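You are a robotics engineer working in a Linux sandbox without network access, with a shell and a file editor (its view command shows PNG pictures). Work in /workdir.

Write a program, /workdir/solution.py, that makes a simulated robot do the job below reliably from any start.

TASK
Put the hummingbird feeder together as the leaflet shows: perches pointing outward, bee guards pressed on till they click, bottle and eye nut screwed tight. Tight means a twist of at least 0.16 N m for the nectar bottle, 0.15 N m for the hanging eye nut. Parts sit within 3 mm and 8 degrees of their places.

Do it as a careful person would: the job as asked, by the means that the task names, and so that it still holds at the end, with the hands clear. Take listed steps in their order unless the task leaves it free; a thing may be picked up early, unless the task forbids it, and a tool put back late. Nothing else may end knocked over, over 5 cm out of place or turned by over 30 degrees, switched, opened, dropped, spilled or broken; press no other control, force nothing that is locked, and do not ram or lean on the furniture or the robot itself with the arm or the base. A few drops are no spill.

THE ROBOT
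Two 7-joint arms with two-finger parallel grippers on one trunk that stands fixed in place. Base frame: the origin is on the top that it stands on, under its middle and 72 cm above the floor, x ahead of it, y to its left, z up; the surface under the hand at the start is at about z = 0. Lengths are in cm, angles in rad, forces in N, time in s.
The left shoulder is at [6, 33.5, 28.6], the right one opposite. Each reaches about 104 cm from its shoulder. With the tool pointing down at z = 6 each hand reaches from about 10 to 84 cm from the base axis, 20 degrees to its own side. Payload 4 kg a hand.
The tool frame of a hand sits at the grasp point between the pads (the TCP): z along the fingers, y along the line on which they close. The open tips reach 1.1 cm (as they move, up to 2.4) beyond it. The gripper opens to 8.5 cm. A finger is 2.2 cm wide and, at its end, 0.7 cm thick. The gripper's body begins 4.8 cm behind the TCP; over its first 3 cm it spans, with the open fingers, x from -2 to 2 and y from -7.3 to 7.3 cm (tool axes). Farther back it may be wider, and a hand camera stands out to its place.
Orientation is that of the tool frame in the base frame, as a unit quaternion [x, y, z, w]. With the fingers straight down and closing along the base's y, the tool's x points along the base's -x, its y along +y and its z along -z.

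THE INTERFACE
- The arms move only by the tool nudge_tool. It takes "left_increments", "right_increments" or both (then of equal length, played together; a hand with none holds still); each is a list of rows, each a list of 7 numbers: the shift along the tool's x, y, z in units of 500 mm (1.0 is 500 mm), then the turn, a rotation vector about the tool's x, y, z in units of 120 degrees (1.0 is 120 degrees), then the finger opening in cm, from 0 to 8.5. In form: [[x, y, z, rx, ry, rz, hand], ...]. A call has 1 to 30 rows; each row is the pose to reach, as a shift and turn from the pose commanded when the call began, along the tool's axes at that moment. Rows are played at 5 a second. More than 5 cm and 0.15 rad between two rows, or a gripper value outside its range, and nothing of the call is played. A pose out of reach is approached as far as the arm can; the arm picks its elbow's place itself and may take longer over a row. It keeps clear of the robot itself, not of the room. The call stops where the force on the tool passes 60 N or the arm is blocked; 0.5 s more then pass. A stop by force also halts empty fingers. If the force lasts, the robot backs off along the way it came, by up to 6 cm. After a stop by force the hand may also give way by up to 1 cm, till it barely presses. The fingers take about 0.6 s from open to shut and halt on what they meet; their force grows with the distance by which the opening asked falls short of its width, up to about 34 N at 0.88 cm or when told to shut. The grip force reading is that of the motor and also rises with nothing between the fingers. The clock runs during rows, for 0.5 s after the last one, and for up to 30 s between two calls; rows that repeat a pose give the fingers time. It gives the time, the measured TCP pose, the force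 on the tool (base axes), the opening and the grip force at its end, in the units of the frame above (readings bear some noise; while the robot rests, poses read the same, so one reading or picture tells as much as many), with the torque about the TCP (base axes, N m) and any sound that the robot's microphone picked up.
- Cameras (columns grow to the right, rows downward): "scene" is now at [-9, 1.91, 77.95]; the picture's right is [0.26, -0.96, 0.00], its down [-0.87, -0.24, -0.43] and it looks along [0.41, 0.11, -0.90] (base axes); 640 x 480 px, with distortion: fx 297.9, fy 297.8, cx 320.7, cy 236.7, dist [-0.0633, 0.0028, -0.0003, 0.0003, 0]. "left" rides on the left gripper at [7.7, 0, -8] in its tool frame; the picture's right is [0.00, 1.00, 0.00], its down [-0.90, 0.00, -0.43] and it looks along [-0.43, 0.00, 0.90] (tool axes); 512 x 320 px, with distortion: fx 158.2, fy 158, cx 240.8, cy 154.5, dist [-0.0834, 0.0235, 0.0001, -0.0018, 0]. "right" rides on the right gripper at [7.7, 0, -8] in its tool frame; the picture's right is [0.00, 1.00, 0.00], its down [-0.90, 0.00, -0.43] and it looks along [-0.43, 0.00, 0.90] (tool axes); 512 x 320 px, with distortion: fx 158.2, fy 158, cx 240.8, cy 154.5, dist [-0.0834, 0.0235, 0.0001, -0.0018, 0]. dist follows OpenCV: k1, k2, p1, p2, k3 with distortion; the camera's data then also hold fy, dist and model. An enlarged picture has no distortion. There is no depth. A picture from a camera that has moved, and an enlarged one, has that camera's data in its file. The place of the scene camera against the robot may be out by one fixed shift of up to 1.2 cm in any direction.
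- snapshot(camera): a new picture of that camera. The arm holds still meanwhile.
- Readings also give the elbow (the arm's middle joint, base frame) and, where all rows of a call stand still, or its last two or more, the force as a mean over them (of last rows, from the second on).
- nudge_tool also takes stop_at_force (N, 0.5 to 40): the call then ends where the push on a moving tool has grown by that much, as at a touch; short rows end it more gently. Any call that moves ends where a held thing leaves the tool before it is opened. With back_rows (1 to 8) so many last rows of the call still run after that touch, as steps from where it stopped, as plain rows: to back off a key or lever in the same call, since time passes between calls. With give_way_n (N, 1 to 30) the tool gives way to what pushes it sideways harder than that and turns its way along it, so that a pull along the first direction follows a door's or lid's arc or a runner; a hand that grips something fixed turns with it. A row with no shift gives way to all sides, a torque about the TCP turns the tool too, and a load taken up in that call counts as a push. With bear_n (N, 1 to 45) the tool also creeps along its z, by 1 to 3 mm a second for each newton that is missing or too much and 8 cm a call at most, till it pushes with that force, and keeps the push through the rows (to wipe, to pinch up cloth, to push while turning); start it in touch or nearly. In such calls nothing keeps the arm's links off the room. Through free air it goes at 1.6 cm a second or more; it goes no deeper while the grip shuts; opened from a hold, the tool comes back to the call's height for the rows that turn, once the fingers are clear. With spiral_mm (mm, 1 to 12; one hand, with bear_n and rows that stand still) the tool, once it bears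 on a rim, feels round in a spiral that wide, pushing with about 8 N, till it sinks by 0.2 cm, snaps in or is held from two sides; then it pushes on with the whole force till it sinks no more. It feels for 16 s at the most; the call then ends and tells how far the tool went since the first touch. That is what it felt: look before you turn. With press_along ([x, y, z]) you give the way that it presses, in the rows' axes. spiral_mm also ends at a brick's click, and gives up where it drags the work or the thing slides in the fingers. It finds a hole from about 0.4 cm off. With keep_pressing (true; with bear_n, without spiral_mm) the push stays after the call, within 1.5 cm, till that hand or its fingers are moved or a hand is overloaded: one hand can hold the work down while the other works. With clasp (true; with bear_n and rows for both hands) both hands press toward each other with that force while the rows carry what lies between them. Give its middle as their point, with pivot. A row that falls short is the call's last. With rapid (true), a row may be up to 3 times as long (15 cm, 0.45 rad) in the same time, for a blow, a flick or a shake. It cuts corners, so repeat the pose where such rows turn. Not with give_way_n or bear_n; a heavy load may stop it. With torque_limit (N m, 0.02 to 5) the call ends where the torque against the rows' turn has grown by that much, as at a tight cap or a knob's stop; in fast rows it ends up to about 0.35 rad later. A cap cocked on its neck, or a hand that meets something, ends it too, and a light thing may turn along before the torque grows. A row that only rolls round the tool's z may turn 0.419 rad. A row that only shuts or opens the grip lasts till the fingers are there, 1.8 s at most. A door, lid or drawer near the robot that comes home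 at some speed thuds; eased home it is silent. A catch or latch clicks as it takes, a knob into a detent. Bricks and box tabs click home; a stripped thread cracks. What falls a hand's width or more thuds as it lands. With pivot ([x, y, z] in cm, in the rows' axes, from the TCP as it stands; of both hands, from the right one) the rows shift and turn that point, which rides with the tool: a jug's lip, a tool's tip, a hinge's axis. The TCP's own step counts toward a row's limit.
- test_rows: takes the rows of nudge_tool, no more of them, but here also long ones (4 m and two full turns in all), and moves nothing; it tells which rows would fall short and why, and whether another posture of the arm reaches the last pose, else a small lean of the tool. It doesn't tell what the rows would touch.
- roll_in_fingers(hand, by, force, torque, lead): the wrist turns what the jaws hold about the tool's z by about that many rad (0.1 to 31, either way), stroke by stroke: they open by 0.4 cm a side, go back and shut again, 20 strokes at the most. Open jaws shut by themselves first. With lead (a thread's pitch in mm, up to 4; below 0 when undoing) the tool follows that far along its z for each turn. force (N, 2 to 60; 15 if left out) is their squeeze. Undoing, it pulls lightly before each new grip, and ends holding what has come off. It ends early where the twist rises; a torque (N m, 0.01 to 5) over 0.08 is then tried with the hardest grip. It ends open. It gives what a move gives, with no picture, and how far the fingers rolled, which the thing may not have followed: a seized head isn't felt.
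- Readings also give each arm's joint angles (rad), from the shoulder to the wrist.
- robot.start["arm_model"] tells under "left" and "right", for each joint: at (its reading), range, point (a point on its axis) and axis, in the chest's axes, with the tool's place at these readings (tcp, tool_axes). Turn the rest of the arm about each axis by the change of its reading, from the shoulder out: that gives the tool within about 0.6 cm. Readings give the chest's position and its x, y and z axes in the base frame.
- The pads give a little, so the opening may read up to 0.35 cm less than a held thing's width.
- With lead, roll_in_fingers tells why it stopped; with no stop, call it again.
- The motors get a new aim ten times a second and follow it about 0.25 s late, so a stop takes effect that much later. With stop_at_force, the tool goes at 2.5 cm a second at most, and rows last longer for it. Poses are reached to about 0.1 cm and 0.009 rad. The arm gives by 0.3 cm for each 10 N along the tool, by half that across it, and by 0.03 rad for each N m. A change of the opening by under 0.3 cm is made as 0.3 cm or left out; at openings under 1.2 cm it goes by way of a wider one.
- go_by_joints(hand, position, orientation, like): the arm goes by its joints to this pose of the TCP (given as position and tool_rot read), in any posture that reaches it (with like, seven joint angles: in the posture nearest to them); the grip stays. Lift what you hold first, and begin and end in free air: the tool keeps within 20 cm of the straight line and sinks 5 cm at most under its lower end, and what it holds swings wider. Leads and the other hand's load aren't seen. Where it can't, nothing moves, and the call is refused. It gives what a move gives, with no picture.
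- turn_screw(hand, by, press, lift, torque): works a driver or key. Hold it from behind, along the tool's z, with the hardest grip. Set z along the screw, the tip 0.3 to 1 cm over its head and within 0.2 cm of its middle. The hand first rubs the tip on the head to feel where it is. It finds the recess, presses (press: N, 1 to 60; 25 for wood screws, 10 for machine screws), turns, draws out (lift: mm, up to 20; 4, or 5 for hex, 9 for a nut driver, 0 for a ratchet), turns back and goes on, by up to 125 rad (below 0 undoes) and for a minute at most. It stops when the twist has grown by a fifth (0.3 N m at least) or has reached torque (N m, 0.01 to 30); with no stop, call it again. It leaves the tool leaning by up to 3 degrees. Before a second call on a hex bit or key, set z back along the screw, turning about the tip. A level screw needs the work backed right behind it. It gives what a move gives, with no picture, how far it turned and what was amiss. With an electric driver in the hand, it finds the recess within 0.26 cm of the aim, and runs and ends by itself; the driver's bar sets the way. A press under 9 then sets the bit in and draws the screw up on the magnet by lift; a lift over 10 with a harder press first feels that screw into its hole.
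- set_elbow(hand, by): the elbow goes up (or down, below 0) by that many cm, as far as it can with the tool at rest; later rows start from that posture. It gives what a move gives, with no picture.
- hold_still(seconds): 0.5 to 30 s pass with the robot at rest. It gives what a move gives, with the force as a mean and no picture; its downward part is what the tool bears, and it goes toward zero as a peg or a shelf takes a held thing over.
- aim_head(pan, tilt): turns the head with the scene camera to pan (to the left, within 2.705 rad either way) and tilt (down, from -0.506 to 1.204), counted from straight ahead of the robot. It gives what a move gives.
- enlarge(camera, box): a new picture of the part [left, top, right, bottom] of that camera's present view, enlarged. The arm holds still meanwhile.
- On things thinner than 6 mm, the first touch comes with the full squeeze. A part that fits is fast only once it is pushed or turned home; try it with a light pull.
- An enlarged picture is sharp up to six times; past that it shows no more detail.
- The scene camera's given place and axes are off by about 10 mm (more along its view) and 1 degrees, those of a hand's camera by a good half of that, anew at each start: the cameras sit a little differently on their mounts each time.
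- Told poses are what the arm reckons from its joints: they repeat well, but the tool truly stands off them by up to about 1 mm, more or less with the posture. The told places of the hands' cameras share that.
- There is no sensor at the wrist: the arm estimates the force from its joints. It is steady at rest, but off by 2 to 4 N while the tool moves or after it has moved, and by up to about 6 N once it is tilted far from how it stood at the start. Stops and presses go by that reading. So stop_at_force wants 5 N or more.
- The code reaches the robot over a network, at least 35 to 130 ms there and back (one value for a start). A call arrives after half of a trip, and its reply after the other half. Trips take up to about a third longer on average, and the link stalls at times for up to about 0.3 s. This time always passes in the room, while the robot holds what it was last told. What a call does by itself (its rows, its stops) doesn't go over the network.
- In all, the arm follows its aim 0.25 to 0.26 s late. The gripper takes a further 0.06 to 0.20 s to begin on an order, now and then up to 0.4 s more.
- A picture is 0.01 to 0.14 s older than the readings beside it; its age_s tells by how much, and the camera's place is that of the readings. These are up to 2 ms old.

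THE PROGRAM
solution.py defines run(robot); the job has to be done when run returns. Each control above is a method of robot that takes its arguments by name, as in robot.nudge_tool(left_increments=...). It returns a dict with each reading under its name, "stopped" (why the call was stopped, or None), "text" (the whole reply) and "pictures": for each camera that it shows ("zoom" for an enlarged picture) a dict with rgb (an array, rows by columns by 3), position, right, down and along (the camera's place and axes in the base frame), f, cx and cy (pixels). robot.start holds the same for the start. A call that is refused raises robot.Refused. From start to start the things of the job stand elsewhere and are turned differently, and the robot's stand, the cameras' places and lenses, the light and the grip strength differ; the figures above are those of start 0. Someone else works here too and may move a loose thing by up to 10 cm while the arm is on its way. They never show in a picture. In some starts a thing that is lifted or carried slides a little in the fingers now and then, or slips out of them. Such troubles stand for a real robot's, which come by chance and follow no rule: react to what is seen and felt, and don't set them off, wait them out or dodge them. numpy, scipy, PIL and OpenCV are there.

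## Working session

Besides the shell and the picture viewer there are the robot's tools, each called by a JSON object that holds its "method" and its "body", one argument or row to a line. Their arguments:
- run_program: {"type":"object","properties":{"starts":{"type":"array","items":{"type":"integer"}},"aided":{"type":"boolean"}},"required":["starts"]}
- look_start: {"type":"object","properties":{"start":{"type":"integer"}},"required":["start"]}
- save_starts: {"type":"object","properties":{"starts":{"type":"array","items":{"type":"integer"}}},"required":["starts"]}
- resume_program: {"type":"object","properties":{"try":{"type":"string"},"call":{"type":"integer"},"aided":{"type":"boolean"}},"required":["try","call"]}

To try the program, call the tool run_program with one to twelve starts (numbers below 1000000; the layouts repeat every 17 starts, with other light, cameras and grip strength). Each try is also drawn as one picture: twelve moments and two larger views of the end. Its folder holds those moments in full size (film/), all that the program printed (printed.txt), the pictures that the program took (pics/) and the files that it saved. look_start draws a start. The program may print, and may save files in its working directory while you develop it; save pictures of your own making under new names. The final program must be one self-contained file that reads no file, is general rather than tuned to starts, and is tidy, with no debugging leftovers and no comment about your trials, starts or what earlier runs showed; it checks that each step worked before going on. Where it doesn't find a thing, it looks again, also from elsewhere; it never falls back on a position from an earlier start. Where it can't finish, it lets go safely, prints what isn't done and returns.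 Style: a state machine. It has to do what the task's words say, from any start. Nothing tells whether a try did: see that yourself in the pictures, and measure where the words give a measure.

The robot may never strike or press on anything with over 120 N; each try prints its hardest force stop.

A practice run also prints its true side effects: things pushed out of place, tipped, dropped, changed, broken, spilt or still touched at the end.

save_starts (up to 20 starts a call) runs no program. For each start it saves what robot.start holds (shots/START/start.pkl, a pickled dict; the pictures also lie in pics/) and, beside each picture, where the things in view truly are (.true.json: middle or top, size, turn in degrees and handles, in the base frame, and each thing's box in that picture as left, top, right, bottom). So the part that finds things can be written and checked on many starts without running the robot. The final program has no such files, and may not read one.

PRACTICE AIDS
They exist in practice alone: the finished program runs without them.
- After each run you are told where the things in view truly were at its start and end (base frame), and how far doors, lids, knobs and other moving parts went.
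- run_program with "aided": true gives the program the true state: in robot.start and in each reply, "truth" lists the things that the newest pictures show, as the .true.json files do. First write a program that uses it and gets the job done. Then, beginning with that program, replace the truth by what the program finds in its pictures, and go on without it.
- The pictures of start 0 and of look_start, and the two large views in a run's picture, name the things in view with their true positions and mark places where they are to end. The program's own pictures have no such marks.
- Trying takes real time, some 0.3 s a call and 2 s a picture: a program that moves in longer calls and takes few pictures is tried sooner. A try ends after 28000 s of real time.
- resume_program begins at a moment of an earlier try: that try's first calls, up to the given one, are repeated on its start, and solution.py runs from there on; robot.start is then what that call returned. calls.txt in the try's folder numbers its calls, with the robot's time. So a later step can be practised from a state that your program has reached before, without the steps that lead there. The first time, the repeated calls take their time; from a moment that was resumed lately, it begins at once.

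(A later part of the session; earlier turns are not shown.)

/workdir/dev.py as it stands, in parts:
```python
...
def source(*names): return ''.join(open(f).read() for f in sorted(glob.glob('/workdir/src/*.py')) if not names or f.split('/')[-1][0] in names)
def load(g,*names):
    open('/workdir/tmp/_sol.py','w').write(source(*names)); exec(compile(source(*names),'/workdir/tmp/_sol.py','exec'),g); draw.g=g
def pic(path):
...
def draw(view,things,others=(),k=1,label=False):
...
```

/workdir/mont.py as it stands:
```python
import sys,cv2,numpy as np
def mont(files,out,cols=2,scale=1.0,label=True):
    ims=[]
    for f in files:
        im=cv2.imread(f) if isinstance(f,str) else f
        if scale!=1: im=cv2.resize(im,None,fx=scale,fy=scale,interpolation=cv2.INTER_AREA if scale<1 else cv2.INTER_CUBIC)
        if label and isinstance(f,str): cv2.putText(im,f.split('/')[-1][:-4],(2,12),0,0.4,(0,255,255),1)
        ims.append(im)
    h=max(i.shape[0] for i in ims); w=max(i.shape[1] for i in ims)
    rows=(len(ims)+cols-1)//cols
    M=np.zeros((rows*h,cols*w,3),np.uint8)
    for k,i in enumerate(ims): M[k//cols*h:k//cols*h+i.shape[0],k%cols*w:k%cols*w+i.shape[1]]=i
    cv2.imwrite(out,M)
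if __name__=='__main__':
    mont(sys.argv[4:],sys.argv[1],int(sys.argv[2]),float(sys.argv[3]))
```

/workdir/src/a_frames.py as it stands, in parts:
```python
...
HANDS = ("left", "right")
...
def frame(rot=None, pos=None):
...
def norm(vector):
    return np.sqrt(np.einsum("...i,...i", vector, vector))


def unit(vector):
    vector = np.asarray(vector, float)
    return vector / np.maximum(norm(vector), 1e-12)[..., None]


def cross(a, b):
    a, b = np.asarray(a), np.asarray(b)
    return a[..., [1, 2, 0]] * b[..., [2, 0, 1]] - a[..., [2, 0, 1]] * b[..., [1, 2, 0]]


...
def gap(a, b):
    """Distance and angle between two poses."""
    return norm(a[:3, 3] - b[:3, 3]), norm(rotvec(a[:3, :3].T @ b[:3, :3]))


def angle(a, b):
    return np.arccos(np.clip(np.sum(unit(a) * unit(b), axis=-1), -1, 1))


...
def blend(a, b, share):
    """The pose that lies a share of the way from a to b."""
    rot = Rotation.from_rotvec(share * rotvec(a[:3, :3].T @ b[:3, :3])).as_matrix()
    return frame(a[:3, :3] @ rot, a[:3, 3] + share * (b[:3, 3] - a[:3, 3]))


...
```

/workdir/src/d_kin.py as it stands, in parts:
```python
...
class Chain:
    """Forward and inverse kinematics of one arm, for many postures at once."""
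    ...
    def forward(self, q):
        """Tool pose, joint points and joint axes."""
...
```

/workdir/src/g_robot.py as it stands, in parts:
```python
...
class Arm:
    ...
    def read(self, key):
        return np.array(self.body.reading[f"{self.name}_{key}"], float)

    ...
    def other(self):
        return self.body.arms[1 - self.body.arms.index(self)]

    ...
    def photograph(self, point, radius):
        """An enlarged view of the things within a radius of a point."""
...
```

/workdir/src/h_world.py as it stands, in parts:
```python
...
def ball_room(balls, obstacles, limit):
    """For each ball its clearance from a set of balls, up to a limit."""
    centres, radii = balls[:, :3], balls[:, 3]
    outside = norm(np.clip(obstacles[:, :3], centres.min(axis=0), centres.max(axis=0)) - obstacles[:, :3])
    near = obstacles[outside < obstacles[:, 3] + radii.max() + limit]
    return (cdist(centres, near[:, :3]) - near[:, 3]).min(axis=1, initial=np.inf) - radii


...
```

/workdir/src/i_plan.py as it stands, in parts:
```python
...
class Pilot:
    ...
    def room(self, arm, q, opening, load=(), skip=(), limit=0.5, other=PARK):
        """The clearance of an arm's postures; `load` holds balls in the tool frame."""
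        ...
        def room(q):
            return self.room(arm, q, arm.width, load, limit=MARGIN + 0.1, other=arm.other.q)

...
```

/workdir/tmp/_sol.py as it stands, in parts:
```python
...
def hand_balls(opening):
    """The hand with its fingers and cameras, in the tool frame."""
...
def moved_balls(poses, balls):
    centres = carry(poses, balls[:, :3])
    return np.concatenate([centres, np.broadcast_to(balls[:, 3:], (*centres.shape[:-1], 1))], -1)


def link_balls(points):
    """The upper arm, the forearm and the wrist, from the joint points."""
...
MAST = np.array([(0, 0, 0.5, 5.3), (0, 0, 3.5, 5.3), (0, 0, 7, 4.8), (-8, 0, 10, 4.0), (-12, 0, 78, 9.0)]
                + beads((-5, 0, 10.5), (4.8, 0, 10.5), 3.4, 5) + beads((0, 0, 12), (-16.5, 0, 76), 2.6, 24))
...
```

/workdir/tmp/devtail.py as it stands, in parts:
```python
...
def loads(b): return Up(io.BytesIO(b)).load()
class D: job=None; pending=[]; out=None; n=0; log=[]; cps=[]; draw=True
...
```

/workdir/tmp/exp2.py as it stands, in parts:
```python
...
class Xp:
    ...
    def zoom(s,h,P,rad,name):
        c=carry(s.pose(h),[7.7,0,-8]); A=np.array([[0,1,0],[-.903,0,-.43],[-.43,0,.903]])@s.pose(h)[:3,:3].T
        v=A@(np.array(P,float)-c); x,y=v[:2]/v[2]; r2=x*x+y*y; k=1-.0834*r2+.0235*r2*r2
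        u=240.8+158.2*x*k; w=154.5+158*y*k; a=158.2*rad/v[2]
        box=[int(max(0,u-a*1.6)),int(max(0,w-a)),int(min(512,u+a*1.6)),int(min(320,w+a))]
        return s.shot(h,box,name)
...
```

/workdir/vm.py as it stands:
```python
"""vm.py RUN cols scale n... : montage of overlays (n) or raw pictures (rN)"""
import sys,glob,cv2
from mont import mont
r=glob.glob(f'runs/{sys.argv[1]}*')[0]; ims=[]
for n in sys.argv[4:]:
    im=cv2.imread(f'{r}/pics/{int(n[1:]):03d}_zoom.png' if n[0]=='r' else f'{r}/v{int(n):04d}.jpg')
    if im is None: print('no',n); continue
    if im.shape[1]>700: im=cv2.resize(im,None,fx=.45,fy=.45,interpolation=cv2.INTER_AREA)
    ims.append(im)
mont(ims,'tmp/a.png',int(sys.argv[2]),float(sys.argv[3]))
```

```bash
cd /workdir; grep -v 'None$' runs/011_start6/log.txt | cut -c1-420 | sed -n '5,200p' | grep -v 'choose\|make_plan\| look '
```

```text
[3] #55 t=136 cpu=68 multi 
MULTI perch 60 right [ 15.87  15.26   1.31   3.56  23.77 -22.43]
MULTI perch 63
MULTI perch 66
MULTI perch 69
MULTI bee guard 73 right [31.77  6.56  0.04  0.01  0.03 34.6 ]
MULTI bee guard 76
MULTI bee guard 79
MULTI bee guard 82
MULTI flower 85 right [36.26  1.63 -0.01  0.02  0.01 33.42]
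MULTI flower 88
MULTI flower 91
MULTI flower 94
   transfer left seat 0 0 6.04 lean 0>0 w 4.6 open 6.4 6.4 to [28.32 18.93  1.99] tilt 0
[11] #101 t=251 cpu=94 pick 
   105 track True [ 0.   -0.01 -0.02 -0.04 -0.01 -0.02] z -0.02 s 0.83
[12] #109 t=269 cpu=95 carry 
   113 measure_load None [ 0.22  0.04 -0.06 -0.02 -0.07  0.13] s 0.82 w 4.61 y 0.08
[13] #113 t=275 cpu=95 insert 
   114 track_feeder True [ 0.05  0.24  0.05  0.01 -0.01  0.41] z 0.04 s [0.81]
   119 nudge_tool stopped in row 24 (left hand): the force on the tool changed by as much as was asked; the commanded pose now l 
   short -0.00
     119 down p [28.57 19.34  4.62] q7 1.62 F [ 1.4 -1.  -0.8] T [ 0.18  0.27 -0.04] w 4.61
[14] #125 t=290 cpu=96 verify 
   127 track_feeder True [ 0.01  0.13 -0.03 -0.02  0.05  0.24] z 0.01 s [0.7  0.79]
   transfer left seat 0 0 5.29 lean 50>40 w 5.6 open 7.4 7.4 to [28.38 19.31  2.01] tilt 0
[18] #129 t=295 cpu=104 pick 
   135 track True [ 0.08 -0.2  -0.19  4.48  6.31  0.28] z -0.18 s 0.65
[19] #139 t=317 cpu=105 carry 
   143 measure_load None [ 0.05  0.08 -0.04 -0.49 -0.15 -0.  ] s 0.63 w 5.54 y 0.05
[20] #143 t=325 cpu=105 insert 
   144 track_feeder True [ 0.02  0.04 -0.02 -0.14  0.01 -0.03] z -0.01 s [0.69 0.81]
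   149 nudge_tool stopped in row 14 (left hand): the force on the tool changed by as much as was asked; the commanded pose now l 
   short 0.72
     149 down p [28.47 19.12 13.87] q7 0.37 F [-0.2 -2.6  1.8] T [0.26 0.07 0.06] w 5.54
   free 0.50
   short 0.74
[21] #155 t=338 cpu=106 screw 
   spans [5.  5.  0.3 0.8 1.3 1.8 2.3 2.9 3.4 3.9 4.4] [-2.11 -2.64  2.6   2.08  1.55  1.03  0.51 -0.02 -0.54 -1.07 -1.59]
     161 at top p [28.4  19.39 14.96] q7 -2.62 F [-1.6 -0.5  0.9] T [ 0.04 -0.18 -0.01] w 7.45
   162 roll_in_fingers  {'fingers rolled': 12.008, 'strokes': 5}
time: 407.0
left_position: [28.39, 19.59, 14.84]
left_tool_rot: [0.972, -0.236, 0.002, -0.007]
left_contact_force: [0.5, -1.5, 0.7]
left_mean force: [0.5, -1.48, 0.72]
left_ft_torque: [0.14, 0.09, 0.09]
left_grip_width: 6.95
left_grasp_force: 0.0
left_joint angles: [0.3, 0.164, -0.281, 2.302, 0.093, 0.686, -0.175]
left_elbow: [12.5, 31.62, 70.1]
right_position: [47.34, -32.86, 67.19]
right_tool_rot: [0.218, 0.906, 0.084, 0.352]
right_contact_force: [-0.3, -0.9, -4.7]
right_mean force: [-0.26, -0.9, -4.72]
right_ft_torque: [0.26, -0.47, 0.46]
right_grip_width: 8.53
right_grasp_force: 0.1
right_joint angles: [0.035, -0.101, 0.026, 1.0, 0.009, 1.499, 2.665]
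right_elbow: [1.8, -33.71, 70.41]
chest position: [-0.01, -0.01, 28.59]
chest axes: [[1.0, 0.0, 0.0], [0.0, 1.0, 0.0], [0.0, 0.0, 1.0]]
head pan, tilt: [0.251, 1.148]
fingers rolled: 12.008
strokes: 5
     162 rolled p [28.39 19.59 14.84] q7 -0.17 F [ 0.5 -1.5  0.7] T [0.14 0.09 0.09] w 6.95
   164 roll_in_fingers  {'fingers rolled': 12.008, 'strokes': 5}
time: 458.1
left_position: [28.61, 19.67, 15.05]
left_tool_rot: [-0.044, 0.999, 0.007, 0.009]
left_contact_force: [-0.1, -2.3, -0.1]
left_mean force: [-0.36, -2.15, 0.26]
left_ft_torque: [0.24, 0.0, 0.06]
left_grip_width: 6.95
left_grasp_force: 0.0
left_joint angles: [-0.497, 0.592, -1.478, 2.281, 0.773, 0.965, 1.583]
left_elbow: [25.59, 44.9, 63.9]
right_position: [47.34, -32.86, 67.19]
right_tool_rot: [0.218, 0.906, 0.084, 0.352]
right_contact_force: [-0.6, -1.2, -4.5]
right_mean force: [-0.59, -1.1, -4.47]
right_ft_torque: [0.26, -0.45, 0.51]
right_grip_width: 8.53
right_grasp_force: 0.0
right_joint angles: [0.035, -0.101, 0.026, 1.0, 0.009, 1.499, 2.665]
right_elbow: [1.8, -33.71, 70.41]
chest position: [-0.01, -0.01, 28.59]
chest axes: [[1.0, 0.0, 0.0], [0.0, 1.0, 0.0], [0.0, 0.0, 1.0]]
head pan, tilt: [0.251, 1.148]
fingers rolled: 12.008
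strokes: 5
     164 rolled p [28.61 19.67 15.05] q7 1.58 F [-0.1 -2.3 -0.1] T [0.24 0.   0.06] w 6.95
   166 roll_in_fingers  {'fingers rolled': 12.008, 'strokes': 6}
time: 517.6
left_position: [28.93, 19.67, 15.41]
left_tool_rot: [-0.319, 0.948, 0.005, 0.019]
left_contact_force: [0.1, 0.1, -0.7]
left_mean force: [-0.08, 0.05, -0.4]
left_ft_torque: [0.1, 0.0, 0.03]
left_grip_width: 6.95
left_grasp_force: 0.0
left_joint angles: [-0.471, 0.443, -1.335, 2.274, 0.637, 0.859, 1.204]
left_elbow: [21.09, 41.79, 66.91]
right_position: [47.34, -32.86, 67.19]
right_tool_rot: [0.218, 0.906, 0.084, 0.352]
right_contact_force: [-0.5, -1.1, -4.7]
right_mean force: [-0.55, -1.09, -4.66]
right_ft_torque: [0.23, -0.45, 0.53]
right_grip_width: 8.53
right_grasp_force: 0.1
right_joint angles: [0.037, -0.101, 0.026, 1.0, 0.009, 1.499, 2.665]
right_elbow: [1.8, -33.71, 70.41]
chest position: [-0.01, -0.01, 28.59]
chest axes: [[1.0, 0.0, 0.0], [0.0, 1.0, 0.0], [0.0, 0.0, 1.0]]
head pan, tilt: [0.251, 1.148]
fingers rolled: 12.008
strokes: 6
     166 rolled p [28.93 19.67 15.41] q7 1.20 F [ 0.1  0.1 -0.7] T [0.1  0.   0.03] w 6.95
[22] #169 t=520 cpu=111 verify 
   171 track_feeder True [ 0.61  0.46  0.03 -0.06 -0.14 -0.04] z 0.02 s [0.25 0.76]
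   transfer left seat 0 0 1.58 lean 0>0 w 5.3 open 7.1 7.1 to [29.   19.87 15.37] tilt 0
[26] #174 t=526 cpu=115 pick 
   178 track False [0. 0. 0. 0. 0. 0.] z 0.12 s 0.69
   transfer left seat 0 0 0.34 lean 3>0 w 5.3 open 7.1 7.1 to [29.   19.87 15.37] tilt 0
[35] #188 t=552 cpu=122 pick 
   192 track True [ 0.17 -0.09  0.07 -1.38 -2.56 -0.05] z 0.09 s 0.64
[36] #196 t=564 cpu=122 carry 
   200 measure_load None [ 0.08  0.11  0.15  0.02 -1.2  -0.72] s 0.55 w 5.18 y 0.10
[37] #200 t=569 cpu=123 insert 
   201 track_feeder True [-0.03 -0.06 -0.16  0.15  0.23  0.14] z -0.14 s [0.24 0.63]
   206 nudge_tool stopped in row 29 (left hand): the force on the tool changed by as much as was asked; the commanded pose now l 
   short 0.10
     206 down p [28.93 19.9  17.84] q7 -0.19 F [0.4 0.3 0.3] T [0.03 0.02 0.11] w 5.18
[38] #212 t=585 cpu=124 verify 
   214 track_feeder True [-0.07  0.19  0.2   0.01 -0.14 -0.09] z 0.06 s [0.24 0.67]
[40] #214 t=586 cpu=124 search 
   transfer left aside 0 0 0.41 lean 39>70 w 2.87 open 4.7 4.7 to [59. -3.  0.] tilt 0
[44] #219 t=594 cpu=130 pick 
  REFUSED go_by_joints it found no way there; nothing moved
   223 track True [ 0.03  0.13  0.1   0.56 -0.95  0.13] z 0.08 s 0.76
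[45] #227 t=612 cpu=131 carry 
   232 measure_load None [ 0.1  -0.03  0.01 -0.96  0.7   2.54] s 0.83 w 2.88 y 0.06
[46] #232 t=624 cpu=131 set_down 
   transfer left seat 0 0 0.19 lean 0>0 w 2.37 open 4.2 4.2 to [28.93 19.96 17.41] tilt 0
[50] #239 t=634 cpu=133 pick 
   244 track True [-0.08  0.05  0.06 -0.01 -0.1  -0.19] z 0.04 s 0.85
TROUBLE the grip on the eye nut is not as planned
[51] #249 t=651 cpu=134 recover 
[52] #249 t=651 cpu=134 give_up 
[53] #249 t=651 cpu=134 end 
```

```bash
cd /workdir && for s in 0 2 4; do echo == $s; grep -v 'None$' runs/011_start$s/log.txt | cut -c1-220 | grep -v 'MULTI\|choose' | tail -n 32; done
```

```text
== 0
variant 0
[0] #0 t=0 cpu=3 survey 
[1] #12 t=8 cpu=20 calibrate 
[2] #44 t=124 cpu=54 take_stock 
[3] #44 t=124 cpu=66 multi 
[5] #86 t=234 cpu=82 look cover [40.45 36.21 -0.08] tilt 0 s 0.80
[6] #90 t=242 cpu=84 make_plan cover [40.45 36.15 -0.03] tilt 0 s 0.91
[7] #90 t=242 cpu=84 look flower [32.4  40.25 -0.  ] tilt 0 s 0.57
[9] #92 t=246 cpu=88 look cover [40.44 36.14 -0.04] tilt 0 s 0.85
[10] #94 t=253 cpu=91 make_plan cover [40.51 36.14 -0.09] tilt 0 s 0.86
   transfer left seat 0 0 5.76 lean 0>0 w 4.6 open 6.4 6.4 to [28.36 17.08  1.99] tilt 0
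[11] #94 t=253 cpu=97 pick 
   98 track True [ 0.01  0.01  0.03  0.04  0.08 -0.02] z -0.08 s 0.83
[12] #102 t=273 cpu=98 carry 
   105 measure_load None [ 0.08 -0.04 -0.06  0.42  0.2  -0.17] s 0.84 w 4.37 y 0.10
[13] #105 t=277 cpu=98 insert 
   106 track_feeder True [0.18 0.07 0.04 0.02 0.03 0.16] z 0.03 s [0.8]
   111 nudge_tool stopped in row 22 (left hand): the force on the tool changed by as much as was asked; the commanded pose now l 
   short -0.01
     111 down p [28.94 17.06  4.65] q7 -2.62 F [-1.6 -0.4  3.8] T [-0.02 -0.18 -0.1 ] w 4.37
[14] #117 t=293 cpu=99 verify 
   119 track_feeder True [-0.02 -0.29 -0.02 -0.03  0.14  0.14] z 0.01 s [0.68 0.76]
[16] #119 t=294 cpu=100 look bottle [  1.2  -23.1    2.84] tilt 90 s 0.47
[17] #121 t=300 cpu=101 make_plan bottle [  1.18 -23.53   2.52] tilt 89 s 0.69
   transfer left seat 0 0 5.29 lean 49>40 w 5.6 open 7.4 7.4 to [28.53 16.86  2.01] tilt 0
[18] #121 t=300 cpu=107 pick 
   128 track True [-0.11  0.21  0.01  4.39  0.11 -1.02] z -0.16 s 0.70
[19] #132 t=328 cpu=107 carry 
TROUBLE the bottle slipped out
[20] #132 t=328 cpu=107 recover 
[21] #132 t=328 cpu=107 give_up 
[22] #132 t=328 cpu=107 end 
== 2
variant 1
[0] #0 t=0 cpu=3 survey 
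[1] #12 t=8 cpu=19 calibrate 
[2] #51 t=131 cpu=56 take_stock 
[3] #51 t=131 cpu=66 multi 
[5] #91 t=228 cpu=81 look cover [36.37 49.17 -0.07] tilt 0 s 0.72
[6] #94 t=235 cpu=85 make_plan cover [36.32 49.16 -0.02] tilt 0 s 0.78
[7] #94 t=235 cpu=85 look perch [41.09 55.16  1.21] tilt 20 s 0.76
[8] #97 t=240 cpu=89 make_plan perch [41.04 55.05  1.2 ] tilt 20 s 0.77
   transfer left aside 0 0 6.04 lean 1>4 w 1.24 open 3.0 3.0 to [57.   -2.    1.29] tilt 24
[9] #97 t=240 cpu=95 pick 
   101 track True [ 0.01  0.    0.06 -0.02 -0.4   0.05] z -0.05 s 0.72
[10] #105 t=260 cpu=96 carry 
   109 measure_load None [-0.27  0.06 -0.06 -0.06 -0.4   1.34] s 0.72 w 1.31 y 0.03
[11] #109 t=268 cpu=97 set_down 
[13] #113 t=275 cpu=97 look cover [36.33 49.19 -0.03] tilt 0 s 0.77
[14] #116 t=280 cpu=99 make_plan cover [36.39 49.19 -0.02] tilt 0 s 0.82
[15] #116 t=280 cpu=99 look perch [31.25 45.08  1.58] tilt 29 s 0.68
[16] #119 t=283 cpu=103 make_plan perch [31.02 45.12  2.29] tilt 30 s 0.68
   transfer left aside 0 0 0.25 lean 22>14 w 1.24 open 3.0 3.0 to [46.    1.    1.29] tilt 24
[17] #119 t=283 cpu=104 pick 
   124 track True [ 0.05 -0.03 -0.02  0.54  0.87  0.07] z 0.61 s 0.67
[18] #128 t=304 cpu=104 carry 
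  REFUSED go_by_joints it found no way there; nothing moved
  REFUSED go_by_joints it found no way there; nothing moved
  REFUSED go_by_joints it found no way there; nothing moved
TROUBLE the left arm finds no way to its goal
[19] #129 t=308 cpu=105 recover 
[20] #129 t=308 cpu=105 give_up 
[21] #129 t=308 cpu=105 end 
== 4
  REFUSED go_by_joints it found no way there; nothing moved
   123 measure_load None [-0.03  0.08 -0.23  0.72  0.63 -0.56] s 0.75 w 1.32 y 0.07
[11] #123 t=297 cpu=97 set_down 
   125 nudge_tool stopped in row 6 (right hand): the force on the tool changed by as much as was asked; the commanded pose now l 
[13] #127 t=303 cpu=97 look cover [85.98 -6.89 -0.09] tilt 0 s 0.81
   128 go_by_joints  {'the right upper arm leant on something, up to 5 N': ''}
[14] #132 t=316 cpu=99 make_plan cover [85.96 -6.85 -0.08] tilt 0 s 0.79
   transfer right seat 0 0 5.67 lean 30>30 w 4.6 open 6.4 6.4 to [52.74 -5.66  2.  ] tilt 0
[15] #132 t=316 cpu=105 pick 
   136 track True [ 0.01  0.02  0.07  0.08 -0.   -0.1 ] z -0.02 s 0.70
[16] #140 t=335 cpu=106 carry 
   143 measure_load None [-0.07  0.06 -0.04 -0.26 -0.05 -0.25] s 0.71 w 4.6 y 0.07
[17] #143 t=340 cpu=107 insert 
   144 track_feeder True [-0.24 -0.15  0.17  0.14 -0.07  0.56] z 0.17 s [0.59]
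   149 nudge_tool stopped in row 11 (right hand): the force on the tool changed by as much as was asked; the commanded pose now  
   short 1.95
     149 down p [52.24 -6.2   6.93] q7 -1.81 F [ 0.3 -0.4 -0.2] T [-0.02 -0.05  0.19] w 4.6
[18] #155 t=353 cpu=107 verify 
   157 track_feeder False [0. 0. 0. 0. 0. 0.] z 0.17 s [0.59 0.71]
[20] #157 t=354 cpu=108 look bottle [39.18  0.78  2.96] tilt 92 s 0.54
[21] #159 t=358 cpu=111 make_plan bottle [39.4   0.79  2.1 ] tilt 86 s 0.74
   transfer right seat 0 0 5.39 lean 46>40 w 5.6 open 7.4 7.4 to [52.5  -5.81  2.17] tilt 0
[22] #159 t=358 cpu=116 pick 
   165 track True [ 0.18 -0.16  0.36  2.61 -2.9  -0.89] z -0.30 s 0.62
[23] #169 t=385 cpu=117 carry 
  REFUSED go_by_joints it found no way there; nothing moved
  REFUSED go_by_joints it found no way there; nothing moved
  REFUSED go_by_joints it found no way there; nothing moved
TROUBLE the right arm finds no way to its goal
[24] #170 t=388 cpu=118 recover 
[25] #170 t=388 cpu=118 give_up 
[26] #170 t=388 cpu=118 end 
```

```bash
cd /workdir && python vm.py 011_start6 4 0.8 r$(python - <<'E'
print(0)
E
) >/dev/null 2>&1; ls runs/011_start6/v0* | tr '\n' ' ' | sed 's/runs.011_start6.v0//g; s/.jpg//g'; python vm.py 011_start6 4 0.85 129 135 143 144 148 151 155 160 163 165 167 171 200 205 208 214
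```

```text
012 016 020 024 028 032 036 040 044 048 050 053 055 059 060 063 066 069 072 073 076 079 082 084 085 088 091 094 097 099 101 105 113 114 118 121 125 127 129 135 143 144 148 151 155 160 163 165 167 171 173 174 178 180 182 183 185 187 188 192 200 201 205 208 212 214 216 218 219 223 232 238 239 244 
```

View /workdir/tmp/a.png

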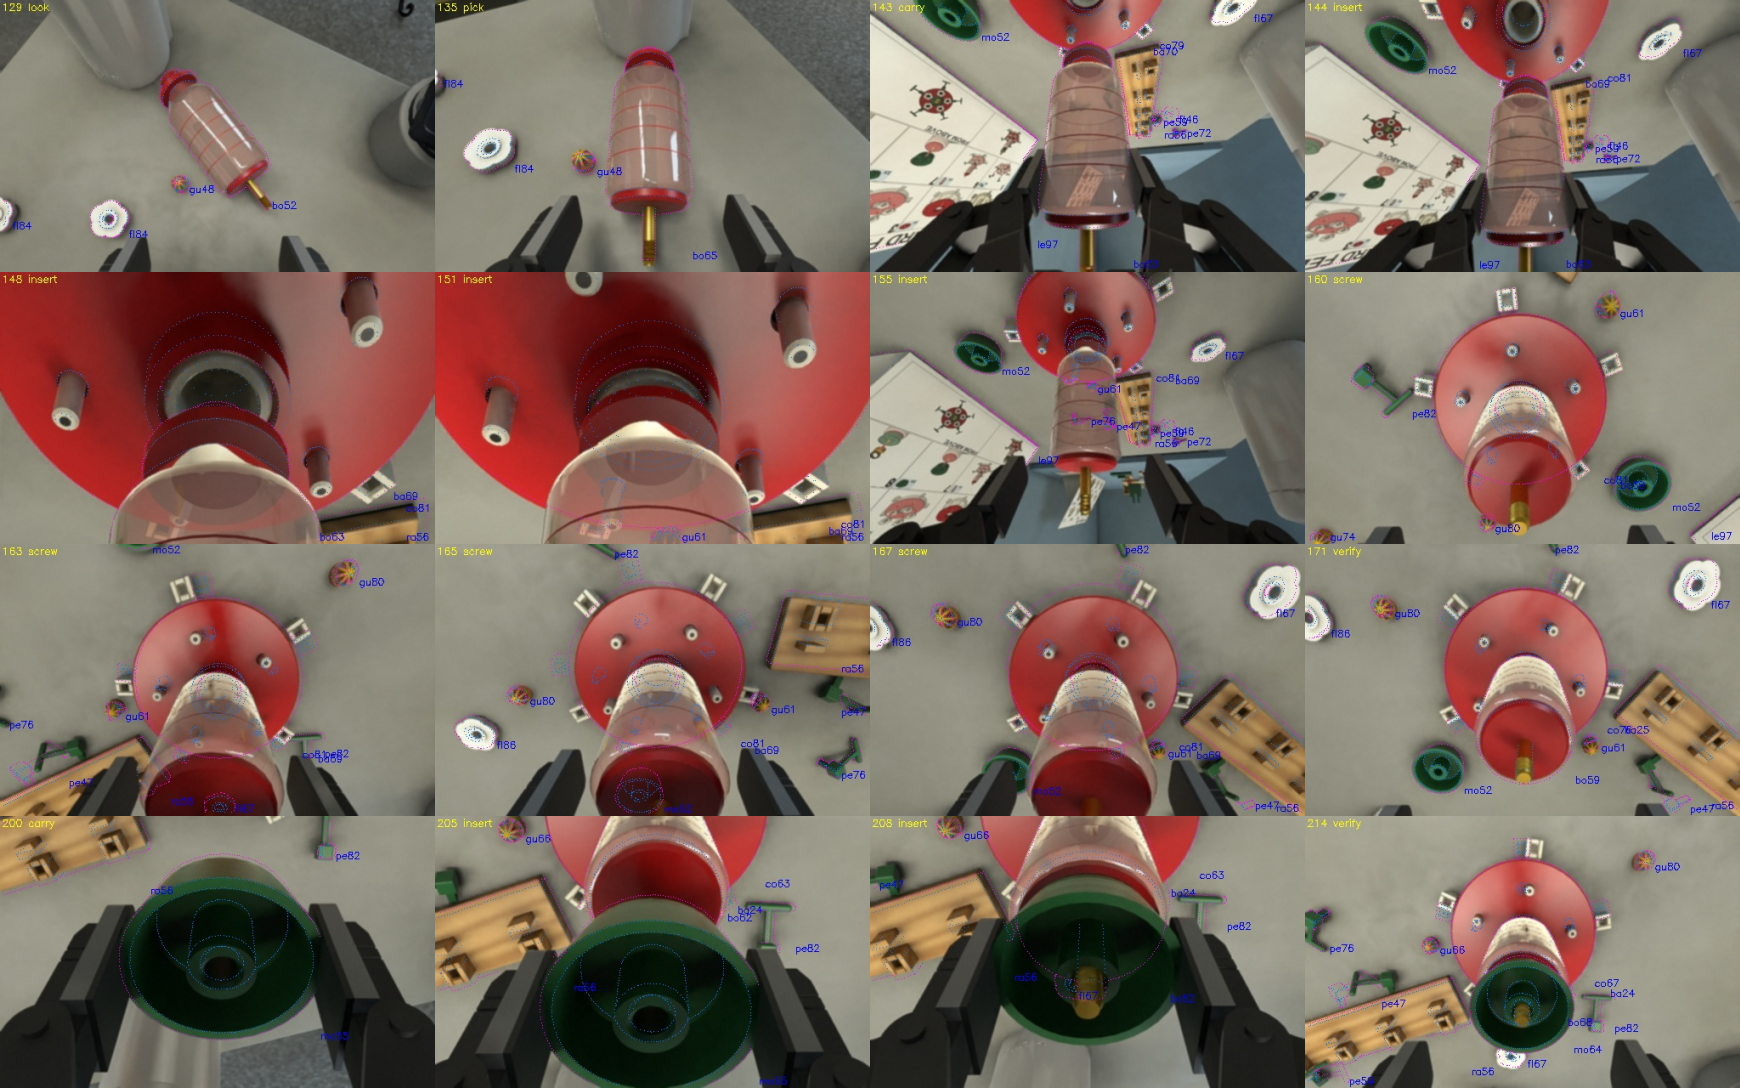

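```bash
cd /workdir && cat > lg.py <<'E'
"""lg.py RUN from to : calls"""
import sys,pickle,glob,numpy as np
np.set_printoptions(precision=2,suppress=True,linewidth=200)
L=pickle.load(open(glob.glob(f'runs/{sys.argv[1]}*')[0]+'/log.pkl','rb'))[0]
for n,name,k,r in L:
    if int(sys.argv[2])<=n<=int(sys.argv[3]) and name!='enlarge':
        h=k.get('hand') or ('left' if 'left_increments' in k else 'right' if 'right_increments' in k else None)
        if isinstance(r,str): print(n,name,'REFUSED',h,np.array(k.get('position',0)),np.array(k.get('like',0))); continue
        if h is None: continue
        g=lambda x:np.array(r[f'{h}_{x}'])
        print(n,name[:5],h,f't {r["time"]}','p',g('position'),'q',g('joint angles'),'F',g('contact_force'),'w',g('grip_width'),g('grasp_force'),(k[h+'_increments'][-1][6],len(k[h+'_increments'])) if h+'_increments' in k else '',(r['stopped'] or '')[:30])
E
python lg.py 011_start0 128 133; echo; python lg.py 011_start2 124 130; echo; python lg.py 011_start4 119 131; python lg.py 011_start4 166 171; echo; python lg.py 011_start6 219 222;  python lg.py 011_start6 240 249
```

```text
129 nudge left t 323.0 p [ 13.72 -22.85   4.42] q [ 1.25  1.23  0.45  1.02  2.08 -1.66 -0.72] F [-1.5 -3.3  1.2] w 7.41 0.0 (7.3999999999999995, 2) 
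130 nudge left t 325.5 p [ 11.87 -22.89   2.73] q [ 1.28  1.24  0.44  1.07  2.06 -1.61 -0.7 ] F [-0.3 -2.2  3.2] w 7.41 0.0 (7.3999999999999995, 9) 
131 nudge left t 326.7 p [ 11.9  -22.9    2.77] q [ 1.28  1.24  0.44  1.07  2.06 -1.61 -0.7 ] F [ 0.  -2.5  3.6] w 5.55 31.6 (4.5, 1) 
132 nudge left t 328.1 p [ 11.83 -22.86   8.78] q [ 1.29  1.14  0.45  1.08  2.09 -1.67 -0.76] F [-1.7 -2.2  0.2] w 4.65 0.8 (4.5, 4) 

125 nudge left t 299.6 p [31.29 43.33  6.26] q [-0.03  0.5  -0.11  2.44 -2.09 -0.51 -0.21] F [-0.8 -1.6  1.1] w 3.07 0.0 (3.04, 2) 
126 nudge left t 302.0 p [31.14 44.28  4.12] q [ 0.    0.57 -0.02  2.46 -1.91 -0.42 -0.36] F [-0.8 -2.1  1. ] w 3.07 0.1 (3.04, 9) 
127 nudge left t 303.1 p [31.14 44.27  4.11] q [ 0.01  0.58 -0.02  2.46 -1.91 -0.43 -0.36] F [-1.  -2.5  0.9] w 1.31 31.9 (0.0, 1) 
128 nudge left t 304.4 p [31.18 44.25 10.12] q [-0.12  0.37 -0.18  2.41 -2.27 -0.62  0.03] F [-1.3 -2.2 -0.4] w 1.31 31.5 (0.0, 4) 
129 go_by left t 308.1 p [64.35 26.39 35.74] q [ 0.32  0.17  0.11  1.98 -1.69 -0.2  -0.64] F [-0.7 -2.8 -4.5] w 1.31 31.8  
129 go_by_joints REFUSED left [60.91  6.42 70.24] [ 0.79 -0.04  0.43  1.56 -1.1   0.22 -1.33]
129 go_by_joints REFUSED left [62.   -3.1  24.63] [ 0.62  0.54  0.29  1.62 -1.01  0.56 -1.72]
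129 go_by_joints REFUSED left [62.   -3.1  24.63] [ 0.62  0.54  0.29  1.62 -1.01  0.56 -1.72]

119 go_by right t 289.2 p [ 75.02 -10.23  62.91] q [ 0.07  0.29 -0.19  1.51  0.74 -0.32  0.46] F [ 2.  -1.7 -3.7] w 1.32 36.1  
120 go_by right t 292.8 p [49.24 -2.38 66.29] q [-0.05 -0.05 -0.16  1.81  1.37 -0.99  0.08] F [ 0.9 -0.3 -3.2] w 1.32 35.9  
121 go_by right t 295.6 p [ 31.93 -11.98   9.  ] q [-0.05  0.62 -0.04  2.48  1.63 -0.74 -0.06] F [ 0.4  0.6 -0.7] w 1.32 36.0  
124 nudge right t 298.3 p [ 31.92 -11.93   3.88] q [-0.04  0.82 -0.04  2.48  1.4  -0.75  0.23] F [-0.2  0.3 -0.9] w 1.32 35.7 (0.0, 4) 
125 nudge right t 300.4 p [ 31.9  -11.82   3.06] q [-0.03  0.85 -0.03  2.48  1.36 -0.75  0.27] F [0.8 0.2 0.6] w 1.32 36.2 (0.0, 6) stopped in row 6 (right hand):
126 nudge right t 301.6 p [ 31.9  -11.82   3.05] q [-0.03  0.85 -0.03  2.48  1.36 -0.75  0.27] F [ 0.8  0.5 -0.1] w 3.08 0.1 (3.04, 1) 
127 nudge right t 303.1 p [ 31.9  -15.29   6.72] q [-0.15  0.7  -0.01  2.48  1.65 -0.74  0.06] F [-0.5  0.4 -0.6] w 3.08 0.0 (3.04, 5) 
128 go_by right t 305.9 p [ 31.95 -15.23  13.76] q [-0.13  0.44  0.    2.45  1.94 -0.82 -0.35] F [ 0.4  0.6 -0.4] w 3.08 0.1  
129 go_by right t 308.6 p [61.64 -4.95 24.67] q [ 0.15  0.45 -0.18  1.94  1.29 -0.29 -1.05] F [ 0.3 -1.5 -0.8] w 3.08 0.0  
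130 go_by right t 311.5 p [63.71 15.09 42.75] q [ 0.47  0.46 -0.35  1.43  0.69  0.24 -1.8 ] F [ 1.5 -1.1 -1.1] w 3.08 0.1  
131 go_by right t 315.5 p [ 83.29 -11.67  15.29] q [ 0.11  1.17  0.    0.49 -0.45  1.19 -2.09] F [ 0.9 -0.3 -0.1] w 3.08 0.0  
166 nudge right t 380.3 p [29.13  0.44  4.92] q [ 1.56  0.85 -0.02  2.27 -1.56 -0.88 -0.01] F [ 0.5 -1.9 -0.1] w 7.4 0.0 (7.3999999999999995, 2) 
167 nudge right t 382.7 p [31.16  0.43  3.43] q [ 1.52  0.89  0.    2.27 -1.45 -0.86 -0.08] F [ 0.2 -1.6 -1. ] w 7.4 0.1 (7.3999999999999995, 9) 
168 nudge right t 383.8 p [31.15  0.43  3.43] q [ 1.52  0.89  0.    2.27 -1.45 -0.86 -0.08] F [ 0.2 -1.1 -1. ] w 5.6 34.9 (4.5, 1) 
169 nudge right t 385.2 p [31.11  0.37  9.33] q [ 1.52  0.71  0.    2.28 -1.6  -0.86  0.14] F [ 0.4 -0.6 -1.8] w 5.6 34.7 (4.5, 4) 
170 go_by right t 387.7 p [57.82 -0.78 28.95] q [ 1.04  0.38  0.3   1.95 -1.52 -0.4  -0.  ] F [ 1.3 -1.3 -2.2] w 5.6 34.4  
170 go_by_joints REFUSED right [ 70.69 -33.23  63.93] [ 0.63  0.06  0.71  1.63 -1.46  0.1  -0.15]
170 go_by_joints REFUSED right [58.02 10.85 20.19] [ 0.64  0.63  0.15  1.6  -1.07  0.5  -0.44]
170 go_by_joints REFUSED right [58.02 10.85 20.19] [ 0.64  0.63  0.15  1.6  -1.07  0.5  -0.44]

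220 nudge left t 598.0 p [ 38.52 -12.94  11.78] q [ 0.92  0.56  0.01  2.04  0.82 -0.11 -0.71] F [1.4 0.5 1.9] w 4.64 0.0 (4.67, 1) 
220 go_by_joints REFUSED left [ 40.27 -25.34   6.66] [ 1.31  1.38 -0.    0.37  0.63  1.65  1.17]
221 go_by left t 604.8 p [ 40.25 -25.31   6.7 ] q [1.31 1.38 0.02 0.38 0.6  1.65 1.17] F [0.1 0.3 1.1] w 4.64 0.1  
240 nudge left t 637.0 p [49.4   2.65 13.01] q [ 0.64  0.49 -0.02  2.14 -0.7  -0.13  0.6 ] F [-0.5 -1.4  1.6] w 4.18 0.0 (4.17, 1) 
241 go_by left t 641.0 p [71.77 -5.01 30.85] q [ 0.74  0.74  0.18  0.96  0.29  0.9  -0.41] F [ 0.4 -0.7  1.4] w 4.18 0.0  
242 go_by left t 642.7 p [58.93 -2.87  7.68] q [ 0.59  0.99  0.    1.01  0.    1.14 -0.59] F [-1.8 -1.2  0.5] w 4.18 0.1  
245 nudge left t 644.9 p [58.79 -2.8   5.12] q [ 0.6   1.02  0.    1.02  0.01  1.1  -0.58] F [-0.1 -1.4  1.1] w 4.18 0.0 (4.17, 2) 
246 nudge left t 647.3 p [58.91 -2.84  2.74] q [ 0.59  1.05 -0.    1.04  0.    1.04 -0.58] F [-0.3 -1.9  0.7] w 4.18 0.0 (4.17, 9) 
247 nudge left t 648.5 p [58.93 -2.85  2.79] q [ 0.59  1.05  0.    1.04  0.    1.04 -0.59] F [-0.3 -2.4  1.1] w 2.84 35.8 (0.0, 1) 
248 nudge left t 649.6 p [58.93 -2.85  2.79] q [ 0.59  1.05  0.    1.04  0.    1.04 -0.59] F [-0.2 -2.1  0.5] w 4.18 0.0 (4.17, 1) 
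249 nudge left t 651.0 p [58.85 -2.77  7.68] q [ 0.59  0.99 -0.01  1.01 -0.    1.14 -0.57] F [-0.2 -0.1  1. ] w 4.18 0.0 (4.17, 4) 
```

```bash
cd /workdir && cat > tmp/gb.py <<'E'
from dev import *
load(globals(),'a','b','c','d')
rows=[]
for f in sorted(glob.glob('runs/0*/log.pkl')):
    try: L=pickle.load(open(f,'rb'))[0]
    except Exception as e: continue
    if not isinstance(L,list): continue
    s=int(f.split('start')[1].split('/')[0]); st=pickle.load(open(f'shots/{s%17}/start.pkl','rb'))
    ch={h:Chain(st['arm_model'][h],frame(np.transpose(st['chest axes']),st['chest position'])) for h in HANDS}
    last=None
    for n,name,k,r in L:
        if name=='go_by_joints' and last:
            h=k['hand']; a=np.array(last[h+'_joint angles']); b=np.array(k['like']); T=ch[h].forward(np.linspace(a,b,21))[0]
            tips=T[:,:3,3]; dev=norm(cross(tips-tips[0],unit(tips[-1]-tips[0]))).max(); sink=tips[[0,-1],2].min()-tips[:,2].min()
            ex=max(gap(T[i],blend(T[0],T[-1],i/20))[1] for i in range(21))
            tilt=angle(T[:,:3,2],-Z); 
            ok=not isinstance(r,str)
            rows.append((ok,f[5:16],n,h,dev,sink,ex,tilt.max()-tilt[[0,-1]].max(),np.abs(b-a).max(),float(last[h+'_grasp_force'])>5,a,b,np.abs(np.array(r[h+'_joint angles'])-b).max() if ok else 0))
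        if not isinstance(r,str) and 'left_joint angles' in r: last=r
print(len(rows))
for r in rows:
    if not r[0]: print(r[1:4],np.array(r[4:9]),r[9],r[10],r[11])
ok=np.array([r[4:9] for r in rows if r[0]]); print(np.percentile(ok,[50,90,99,100],axis=0))
ok=np.array([r[4:9] for r in rows if r[0] and r[9]]); print(len(ok),np.percentile(ok,[50,90,100],axis=0))
print('flips ok',sum(r[0] and r[10][5]*r[11][5]<0 for r in rows),'with load',sum(r[0] and r[9] and r[10][5]*r[11][5]<0 for r in rows))
print(np.sort([r[12] for r in rows])[-12:])
for r in rows:
    if r[0] and r[10][5]*r[11][5]<0 and (r[9] or abs(r[10][5])<0.45): print(r[1:4],np.array(r[4:9]),r[9],r[10],r[11])
E
python tmp/gb.py 2>&1 | cut -c1-220 || true; PYTHONPATH=. python tmp/gb.py | cut -c1-220
```

```text
334
('011_start2/', 129, 'left') [4.07 0.   0.07 0.   0.69] True [ 0.32  0.17  0.11  1.98 -1.69 -0.2  -0.64] [ 0.79 -0.04  0.43  1.56 -1.1   0.22 -1.33]
('011_start2/', 129, 'left') [5.66 0.   0.18 0.01 1.08] True [ 0.32  0.17  0.11  1.98 -1.69 -0.2  -0.64] [ 0.62  0.54  0.29  1.62 -1.01  0.56 -1.72]
('011_start2/', 129, 'left') [5.66 0.   0.18 0.01 1.08] True [ 0.32  0.17  0.11  1.98 -1.69 -0.2  -0.64] [ 0.62  0.54  0.29  1.62 -1.01  0.56 -1.72]
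('011_start4/', 118, 'right') [6.94 0.   0.12 0.   0.86] True [ 0.15  0.63 -0.24  1.2   0.18  0.34  0.76] [ 0.13 -0.05 -0.44  1.92  1.04 -0.34  0.25]
('011_start4/', 170, 'right') [5.47 0.   0.07 0.   0.5 ] True [ 1.04  0.38  0.3   1.95 -1.52 -0.4  -0.  ] [ 0.63  0.06  0.71  1.63 -1.46  0.1  -0.15]
('011_start4/', 170, 'right') [2.77 0.   0.08 0.   0.9 ] True [ 1.04  0.38  0.3   1.95 -1.52 -0.4  -0.  ] [ 0.64  0.63  0.15  1.6  -1.07  0.5  -0.44]
('011_start4/', 170, 'right') [2.77 0.   0.08 0.   0.9 ] True [ 1.04  0.38  0.3   1.95 -1.52 -0.4  -0.  ] [ 0.64  0.63  0.15  1.6  -1.07  0.5  -0.44]
('011_start6/', 220, 'left') [9.63 0.   0.33 0.   1.88] False [ 0.92  0.56  0.01  2.04  0.82 -0.11 -0.71] [ 1.31  1.38 -0.    0.37  0.63  1.65  1.17]
[[ 2.26  0.    0.06  0.    0.78]
 [ 9.81  0.27  0.17  0.    1.7 ]
 [12.52  1.15  0.39  0.06  2.95]
 [12.73  2.13  3.13  0.15  3.2 ]]
30 [[ 4.14  0.    0.05  0.    0.77]
 [ 8.06  0.21  0.13  0.02  1.28]
 [12.15  2.13  0.16  0.09  1.66]]
flips ok 18 with load 4
[0.09 0.09 0.09 0.09 0.1  0.1  0.11 0.11 0.12 0.31 0.31 0.31]
('010_start40', 215, 'left') [8.46 2.13 0.16 0.   1.33] True [ 0.24  0.53 -0.08  2.21  0.52  0.88  1.09] [ 0.04  0.36 -0.25  2.37  1.12 -0.45  0.66]
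('010_start40', 224, 'left') [6.78 0.   0.22 0.   1.06] False [ 0.78  0.18 -0.04  1.91  0.81 -0.17  1.44] [ 0.69  0.6  -0.    1.53  0.14  0.88  2.36]
('011_start0/', 56, 'right') [6.2  0.   0.08 0.   1.32] False [ 1.15  0.6  -0.01  1.66 -0.47  0.45 -2.35] [ 0.9   1.03 -0.01  1.08  0.85 -0.63 -1.69]
('011_start0/', 66, 'right') [2.71 0.76 0.1  0.   1.1 ] False [ 0.89  0.67  0.21  1.84  1.38 -0.09 -1.34] [ 1.43  0.64  0.    1.87  0.68  1.01 -2.43]
('011_start4/', 59, 'left') [2.27 0.   0.14 0.03 1.18] False [ 0.04  0.38 -0.03  2.03  1.05  0.04  2.5 ] [-0.18  0.37  0.01  2.16  2.22 -0.64  1.99]
('011_start4/', 119, 'right') [3.97 0.   0.08 0.   0.66] True [ 0.15  0.63 -0.24  1.2   0.18  0.34  0.76] [ 0.07  0.29 -0.18  1.5   0.78 -0.32  0.42]
('011_start4/', 130, 'right') [3.83 0.   0.11 0.   0.72] False [ 0.15  0.45 -0.18  1.94  1.29 -0.29 -1.05] [ 0.47  0.46 -0.34  1.43  0.65  0.23 -1.77]
('011_start6/', 70, 'right') [2.98 0.   0.07 0.03 0.87] False [ 1.15  0.3  -0.03  2.28  1.94 -0.19  1.54] [ 1.12  0.39 -0.02  2.    1.07  0.33  1.73]
('011_start6/', 132, 'left') [1.25 0.04 0.06 0.   0.61] False [ 0.53  0.8  -0.56  2.02 -0.36  0.39  1.67] [ 0.2   0.93 -1.07  2.34 -0.02 -0.22  1.17]
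('011_start6/', 140, 'left') [8.02 0.85 0.12 0.   1.28] True [ 0.34  1.04 -0.99  2.2  -0.02 -0.15  1.1 ] [ 0.39  0.34 -0.35  1.52 -0.07  1.13  0.66]
('011_start6/', 221, 'left') [9.63 0.   0.33 0.   1.88] False [ 0.92  0.56  0.01  2.04  0.82 -0.11 -0.71] [ 1.31  1.38 -0.    0.37  0.63  1.65  1.17]
('011_start6/', 229, 'left') [4.72 0.   0.15 0.   0.78] True [0.99 0.25 0.36 1.18 0.41 0.38 1.09] [ 1.02  0.64  0.2   1.55 -0.36 -0.38  0.65]
('011_start6/', 241, 'left') [7.6  0.   0.24 0.   1.17] False [ 0.64  0.49 -0.02  2.14 -0.7  -0.13  0.6 ] [ 0.74  0.75  0.18  0.96  0.3   0.9  -0.42]Traceback (most recent call last):
  File "/workdir/tmp/gb.py", line 1, in <module>
    from dev import *
  File "/workdir/dev.py", line 2, in <module>
    import glob,json,pickle,sys,time,cv2,numpy as np
ModuleNotFoundError: No module named 'cv2'
```

```bash
cd /workdir && cat > off.py <<'E'
"""Offline access to dev runs: exec(open('off.py').read())"""
from dev import *
exec(compile(source()+open('/workdir/tmp/devtail.py').read(),'/workdir/tmp/_sol.py','exec'),globals()); open('/workdir/tmp/_sol.py','w').write(source()+open('/workdir/tmp/devtail.py').read()); draw.g=globals()
D.out=sys.stdout; D.draw=False
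class Run:
    def __init__(s,name):
        s.dir=glob.glob(f'/workdir/runs/{name}*')[0]; s.log,s.cps=pickle.load(open(s.dir+'/log.pkl','rb'))
        s.calls={n:(nm,k,r) for n,nm,k,r in s.log if not isinstance(r,str)}
        s.files=sorted(glob.glob(s.dir+'/pics/*zoom.png')); s.shots=[n for n,(nm,k,r) in s.calls.items() if nm=='enlarge']
    def job(s,n):
        return loads([c for c in s.cps if c[0]<n][-1][2])
    def cp(s,k): return loads(s.cps[k][2])
    def reading(s,n):
        d={}
        for m in range(max(n-4,min(s.calls)),n+1): d.update(s.calls[m][2])
        return d
    def view(s,n,job=None):
        job=job or s.job(n); nm,k,r=s.calls[n]; p=dict(r['pictures']['zoom']); f=s.files[s.shots.index(n)]
        assert abs(json.load(open(f[:-4]+'.json'))['f']-p['f'])<1,'index'
        p['rgb']=cv2.imread(f)[:,:,::-1]; job.body.reading.update(s.reading(n))
        arm=job.body.arms[HANDS.index(k['camera'])]; job.body.enlarge=lambda *a:p
        return arm.photograph(np.zeros(3),1),arm
E
grep -h MULTI runs/011_start*/log.txt | awk '{printf "%s; ", $0}' | sed 's/MULTI //g; s/  */ /g' | cut -c1-1500; cat > tmp/t1.py <<'E'
exec(open('off.py').read())
R=Run('011_start4'); j=R.job(128); arm=j.body.arms[1]
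q=np.linspace(R.calls[127][2]['right_joint angles'],R.calls[128][2]['right_joint angles'],6)
tools,points,_=arm.chain.forward(q); hand=moved_balls(tools,hand_balls(3.1)); up=link_balls(points)[:,:6]
f=norm(hand[:,:,None,:3]-up[:,None,:,:3])-hand[:,:,None,3]-up[:,None,:,3]
print(f.min(axis=(1,2)),[hand_balls(3.1)[k] for k in f.min(axis=2).argmin(axis=1)][:1])
print(j.pilot.room(arm,q,3.1,limit=5), ball_room(hand[3],j.body.trunk,9).min(), ball_room(up[3],np.vstack([MAST,arm.other.column]),30).min())
print(R.calls[128][2]['text'][-400:])
E
PYTHONPATH=. python tmp/t1.py
```

```text
perch 49 right [ 26.61 31.08 2.11 39.9 170.74 -2.4 ]; perch 52; perch 55; perch 59; eye nut 64 right [ 36.76 -2.3 1.4 77.26 86.01 -55.66]; eye nut 68; eye nut 71; eye nut 74; flower 77 right [27.82 3.01 -0.01 -0. 0.01 3.97]; flower 80; flower 83; flower 86; perch 57 right [ 14.43 17.96 1.35 36.47 3.42 -165.11]; perch 61; perch 64; perch 67; bee guard 70 right [38.74 7.75 0.05 -0.04 -0.01 -8.84]; bee guard 73; bee guard 76; bee guard 79; flower 82 right [ 42.51 -10.37 0.01 0.04 -0. 65.54]; flower 85; flower 88; flower 91; perch 51 left [ 48.45 19.56 1.36 -15.73 19.75 64.94]; perch 54; perch 57; perch 61; bee guard 64 left [54.22 11.68 0.05 0.03 0.01 8.24]; bee guard 68; bee guard 71; bee guard 74; eye nut 77 left [ 9.67 5.73 1.43 54.11 98.06 -38.2 ]; eye nut 80; eye nut 87; eye nut 90; flower 93 left [33.78 6.68 0.03 0.01 0.04 57.4 ]; flower 96; flower 99; flower 102; perch 60 right [ 15.87 15.26 1.31 3.56 23.77 -22.43]; perch 63; perch 66; perch 69; bee guard 73 right [31.77 6.56 0.04 0.01 0.03 34.6 ]; bee guard 76; bee guard 79; bee guard 82; flower 85 right [36.26 1.63 -0.01 0.02 0.01 33.42]; flower 88; flower 91; flower 94; Traceback (most recent call last):
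  File "/workdir/tmp/t1.py", line 1, in <module>
    exec(open('off.py').read())
    ~~~~^^^^^^^^^^^^^^^^^^^^^^^
  File "<string>", line 2, in <module>
  File "/workdir/dev.py", line 2, in <module>
    import glob,json,pickle,sys,time,cv2,numpy as np
ModuleNotFoundError: No module named 'cv2'
```

```bash
cd /workdir && echo $PYTHONPATH; python tmp/t1.py
```

```text
[16.55 16.28 16.02 15.75 15.49 15.23] [array([  5.9,  -3.2, -15.8,   2.5])]
[2.54 2.88 3.21 3.54 3.87 4.19] inf 38.666786479701926
ntact_force: [0.4, 0.6, -0.4]
right_ft_torque: [-0.24, -0.06, 0.27]
right_grip_width: 3.08
right_grasp_force: 0.1
right_joint angles: [-0.134, 0.436, 0.002, 2.449, 1.939, -0.817, -0.354]
right_elbow: [23.5, -35.91, 66.7]
the right upper arm leant on something, up to 5 N
chest position: [-0.01, 0.0, 28.58]
chest axes: [[1.0, 0.0, 0.0], [0.0, 1.0, 0.0], [0.0, 0.0, 1.0]]
head pan, tilt: [0.255, 1.15]
```

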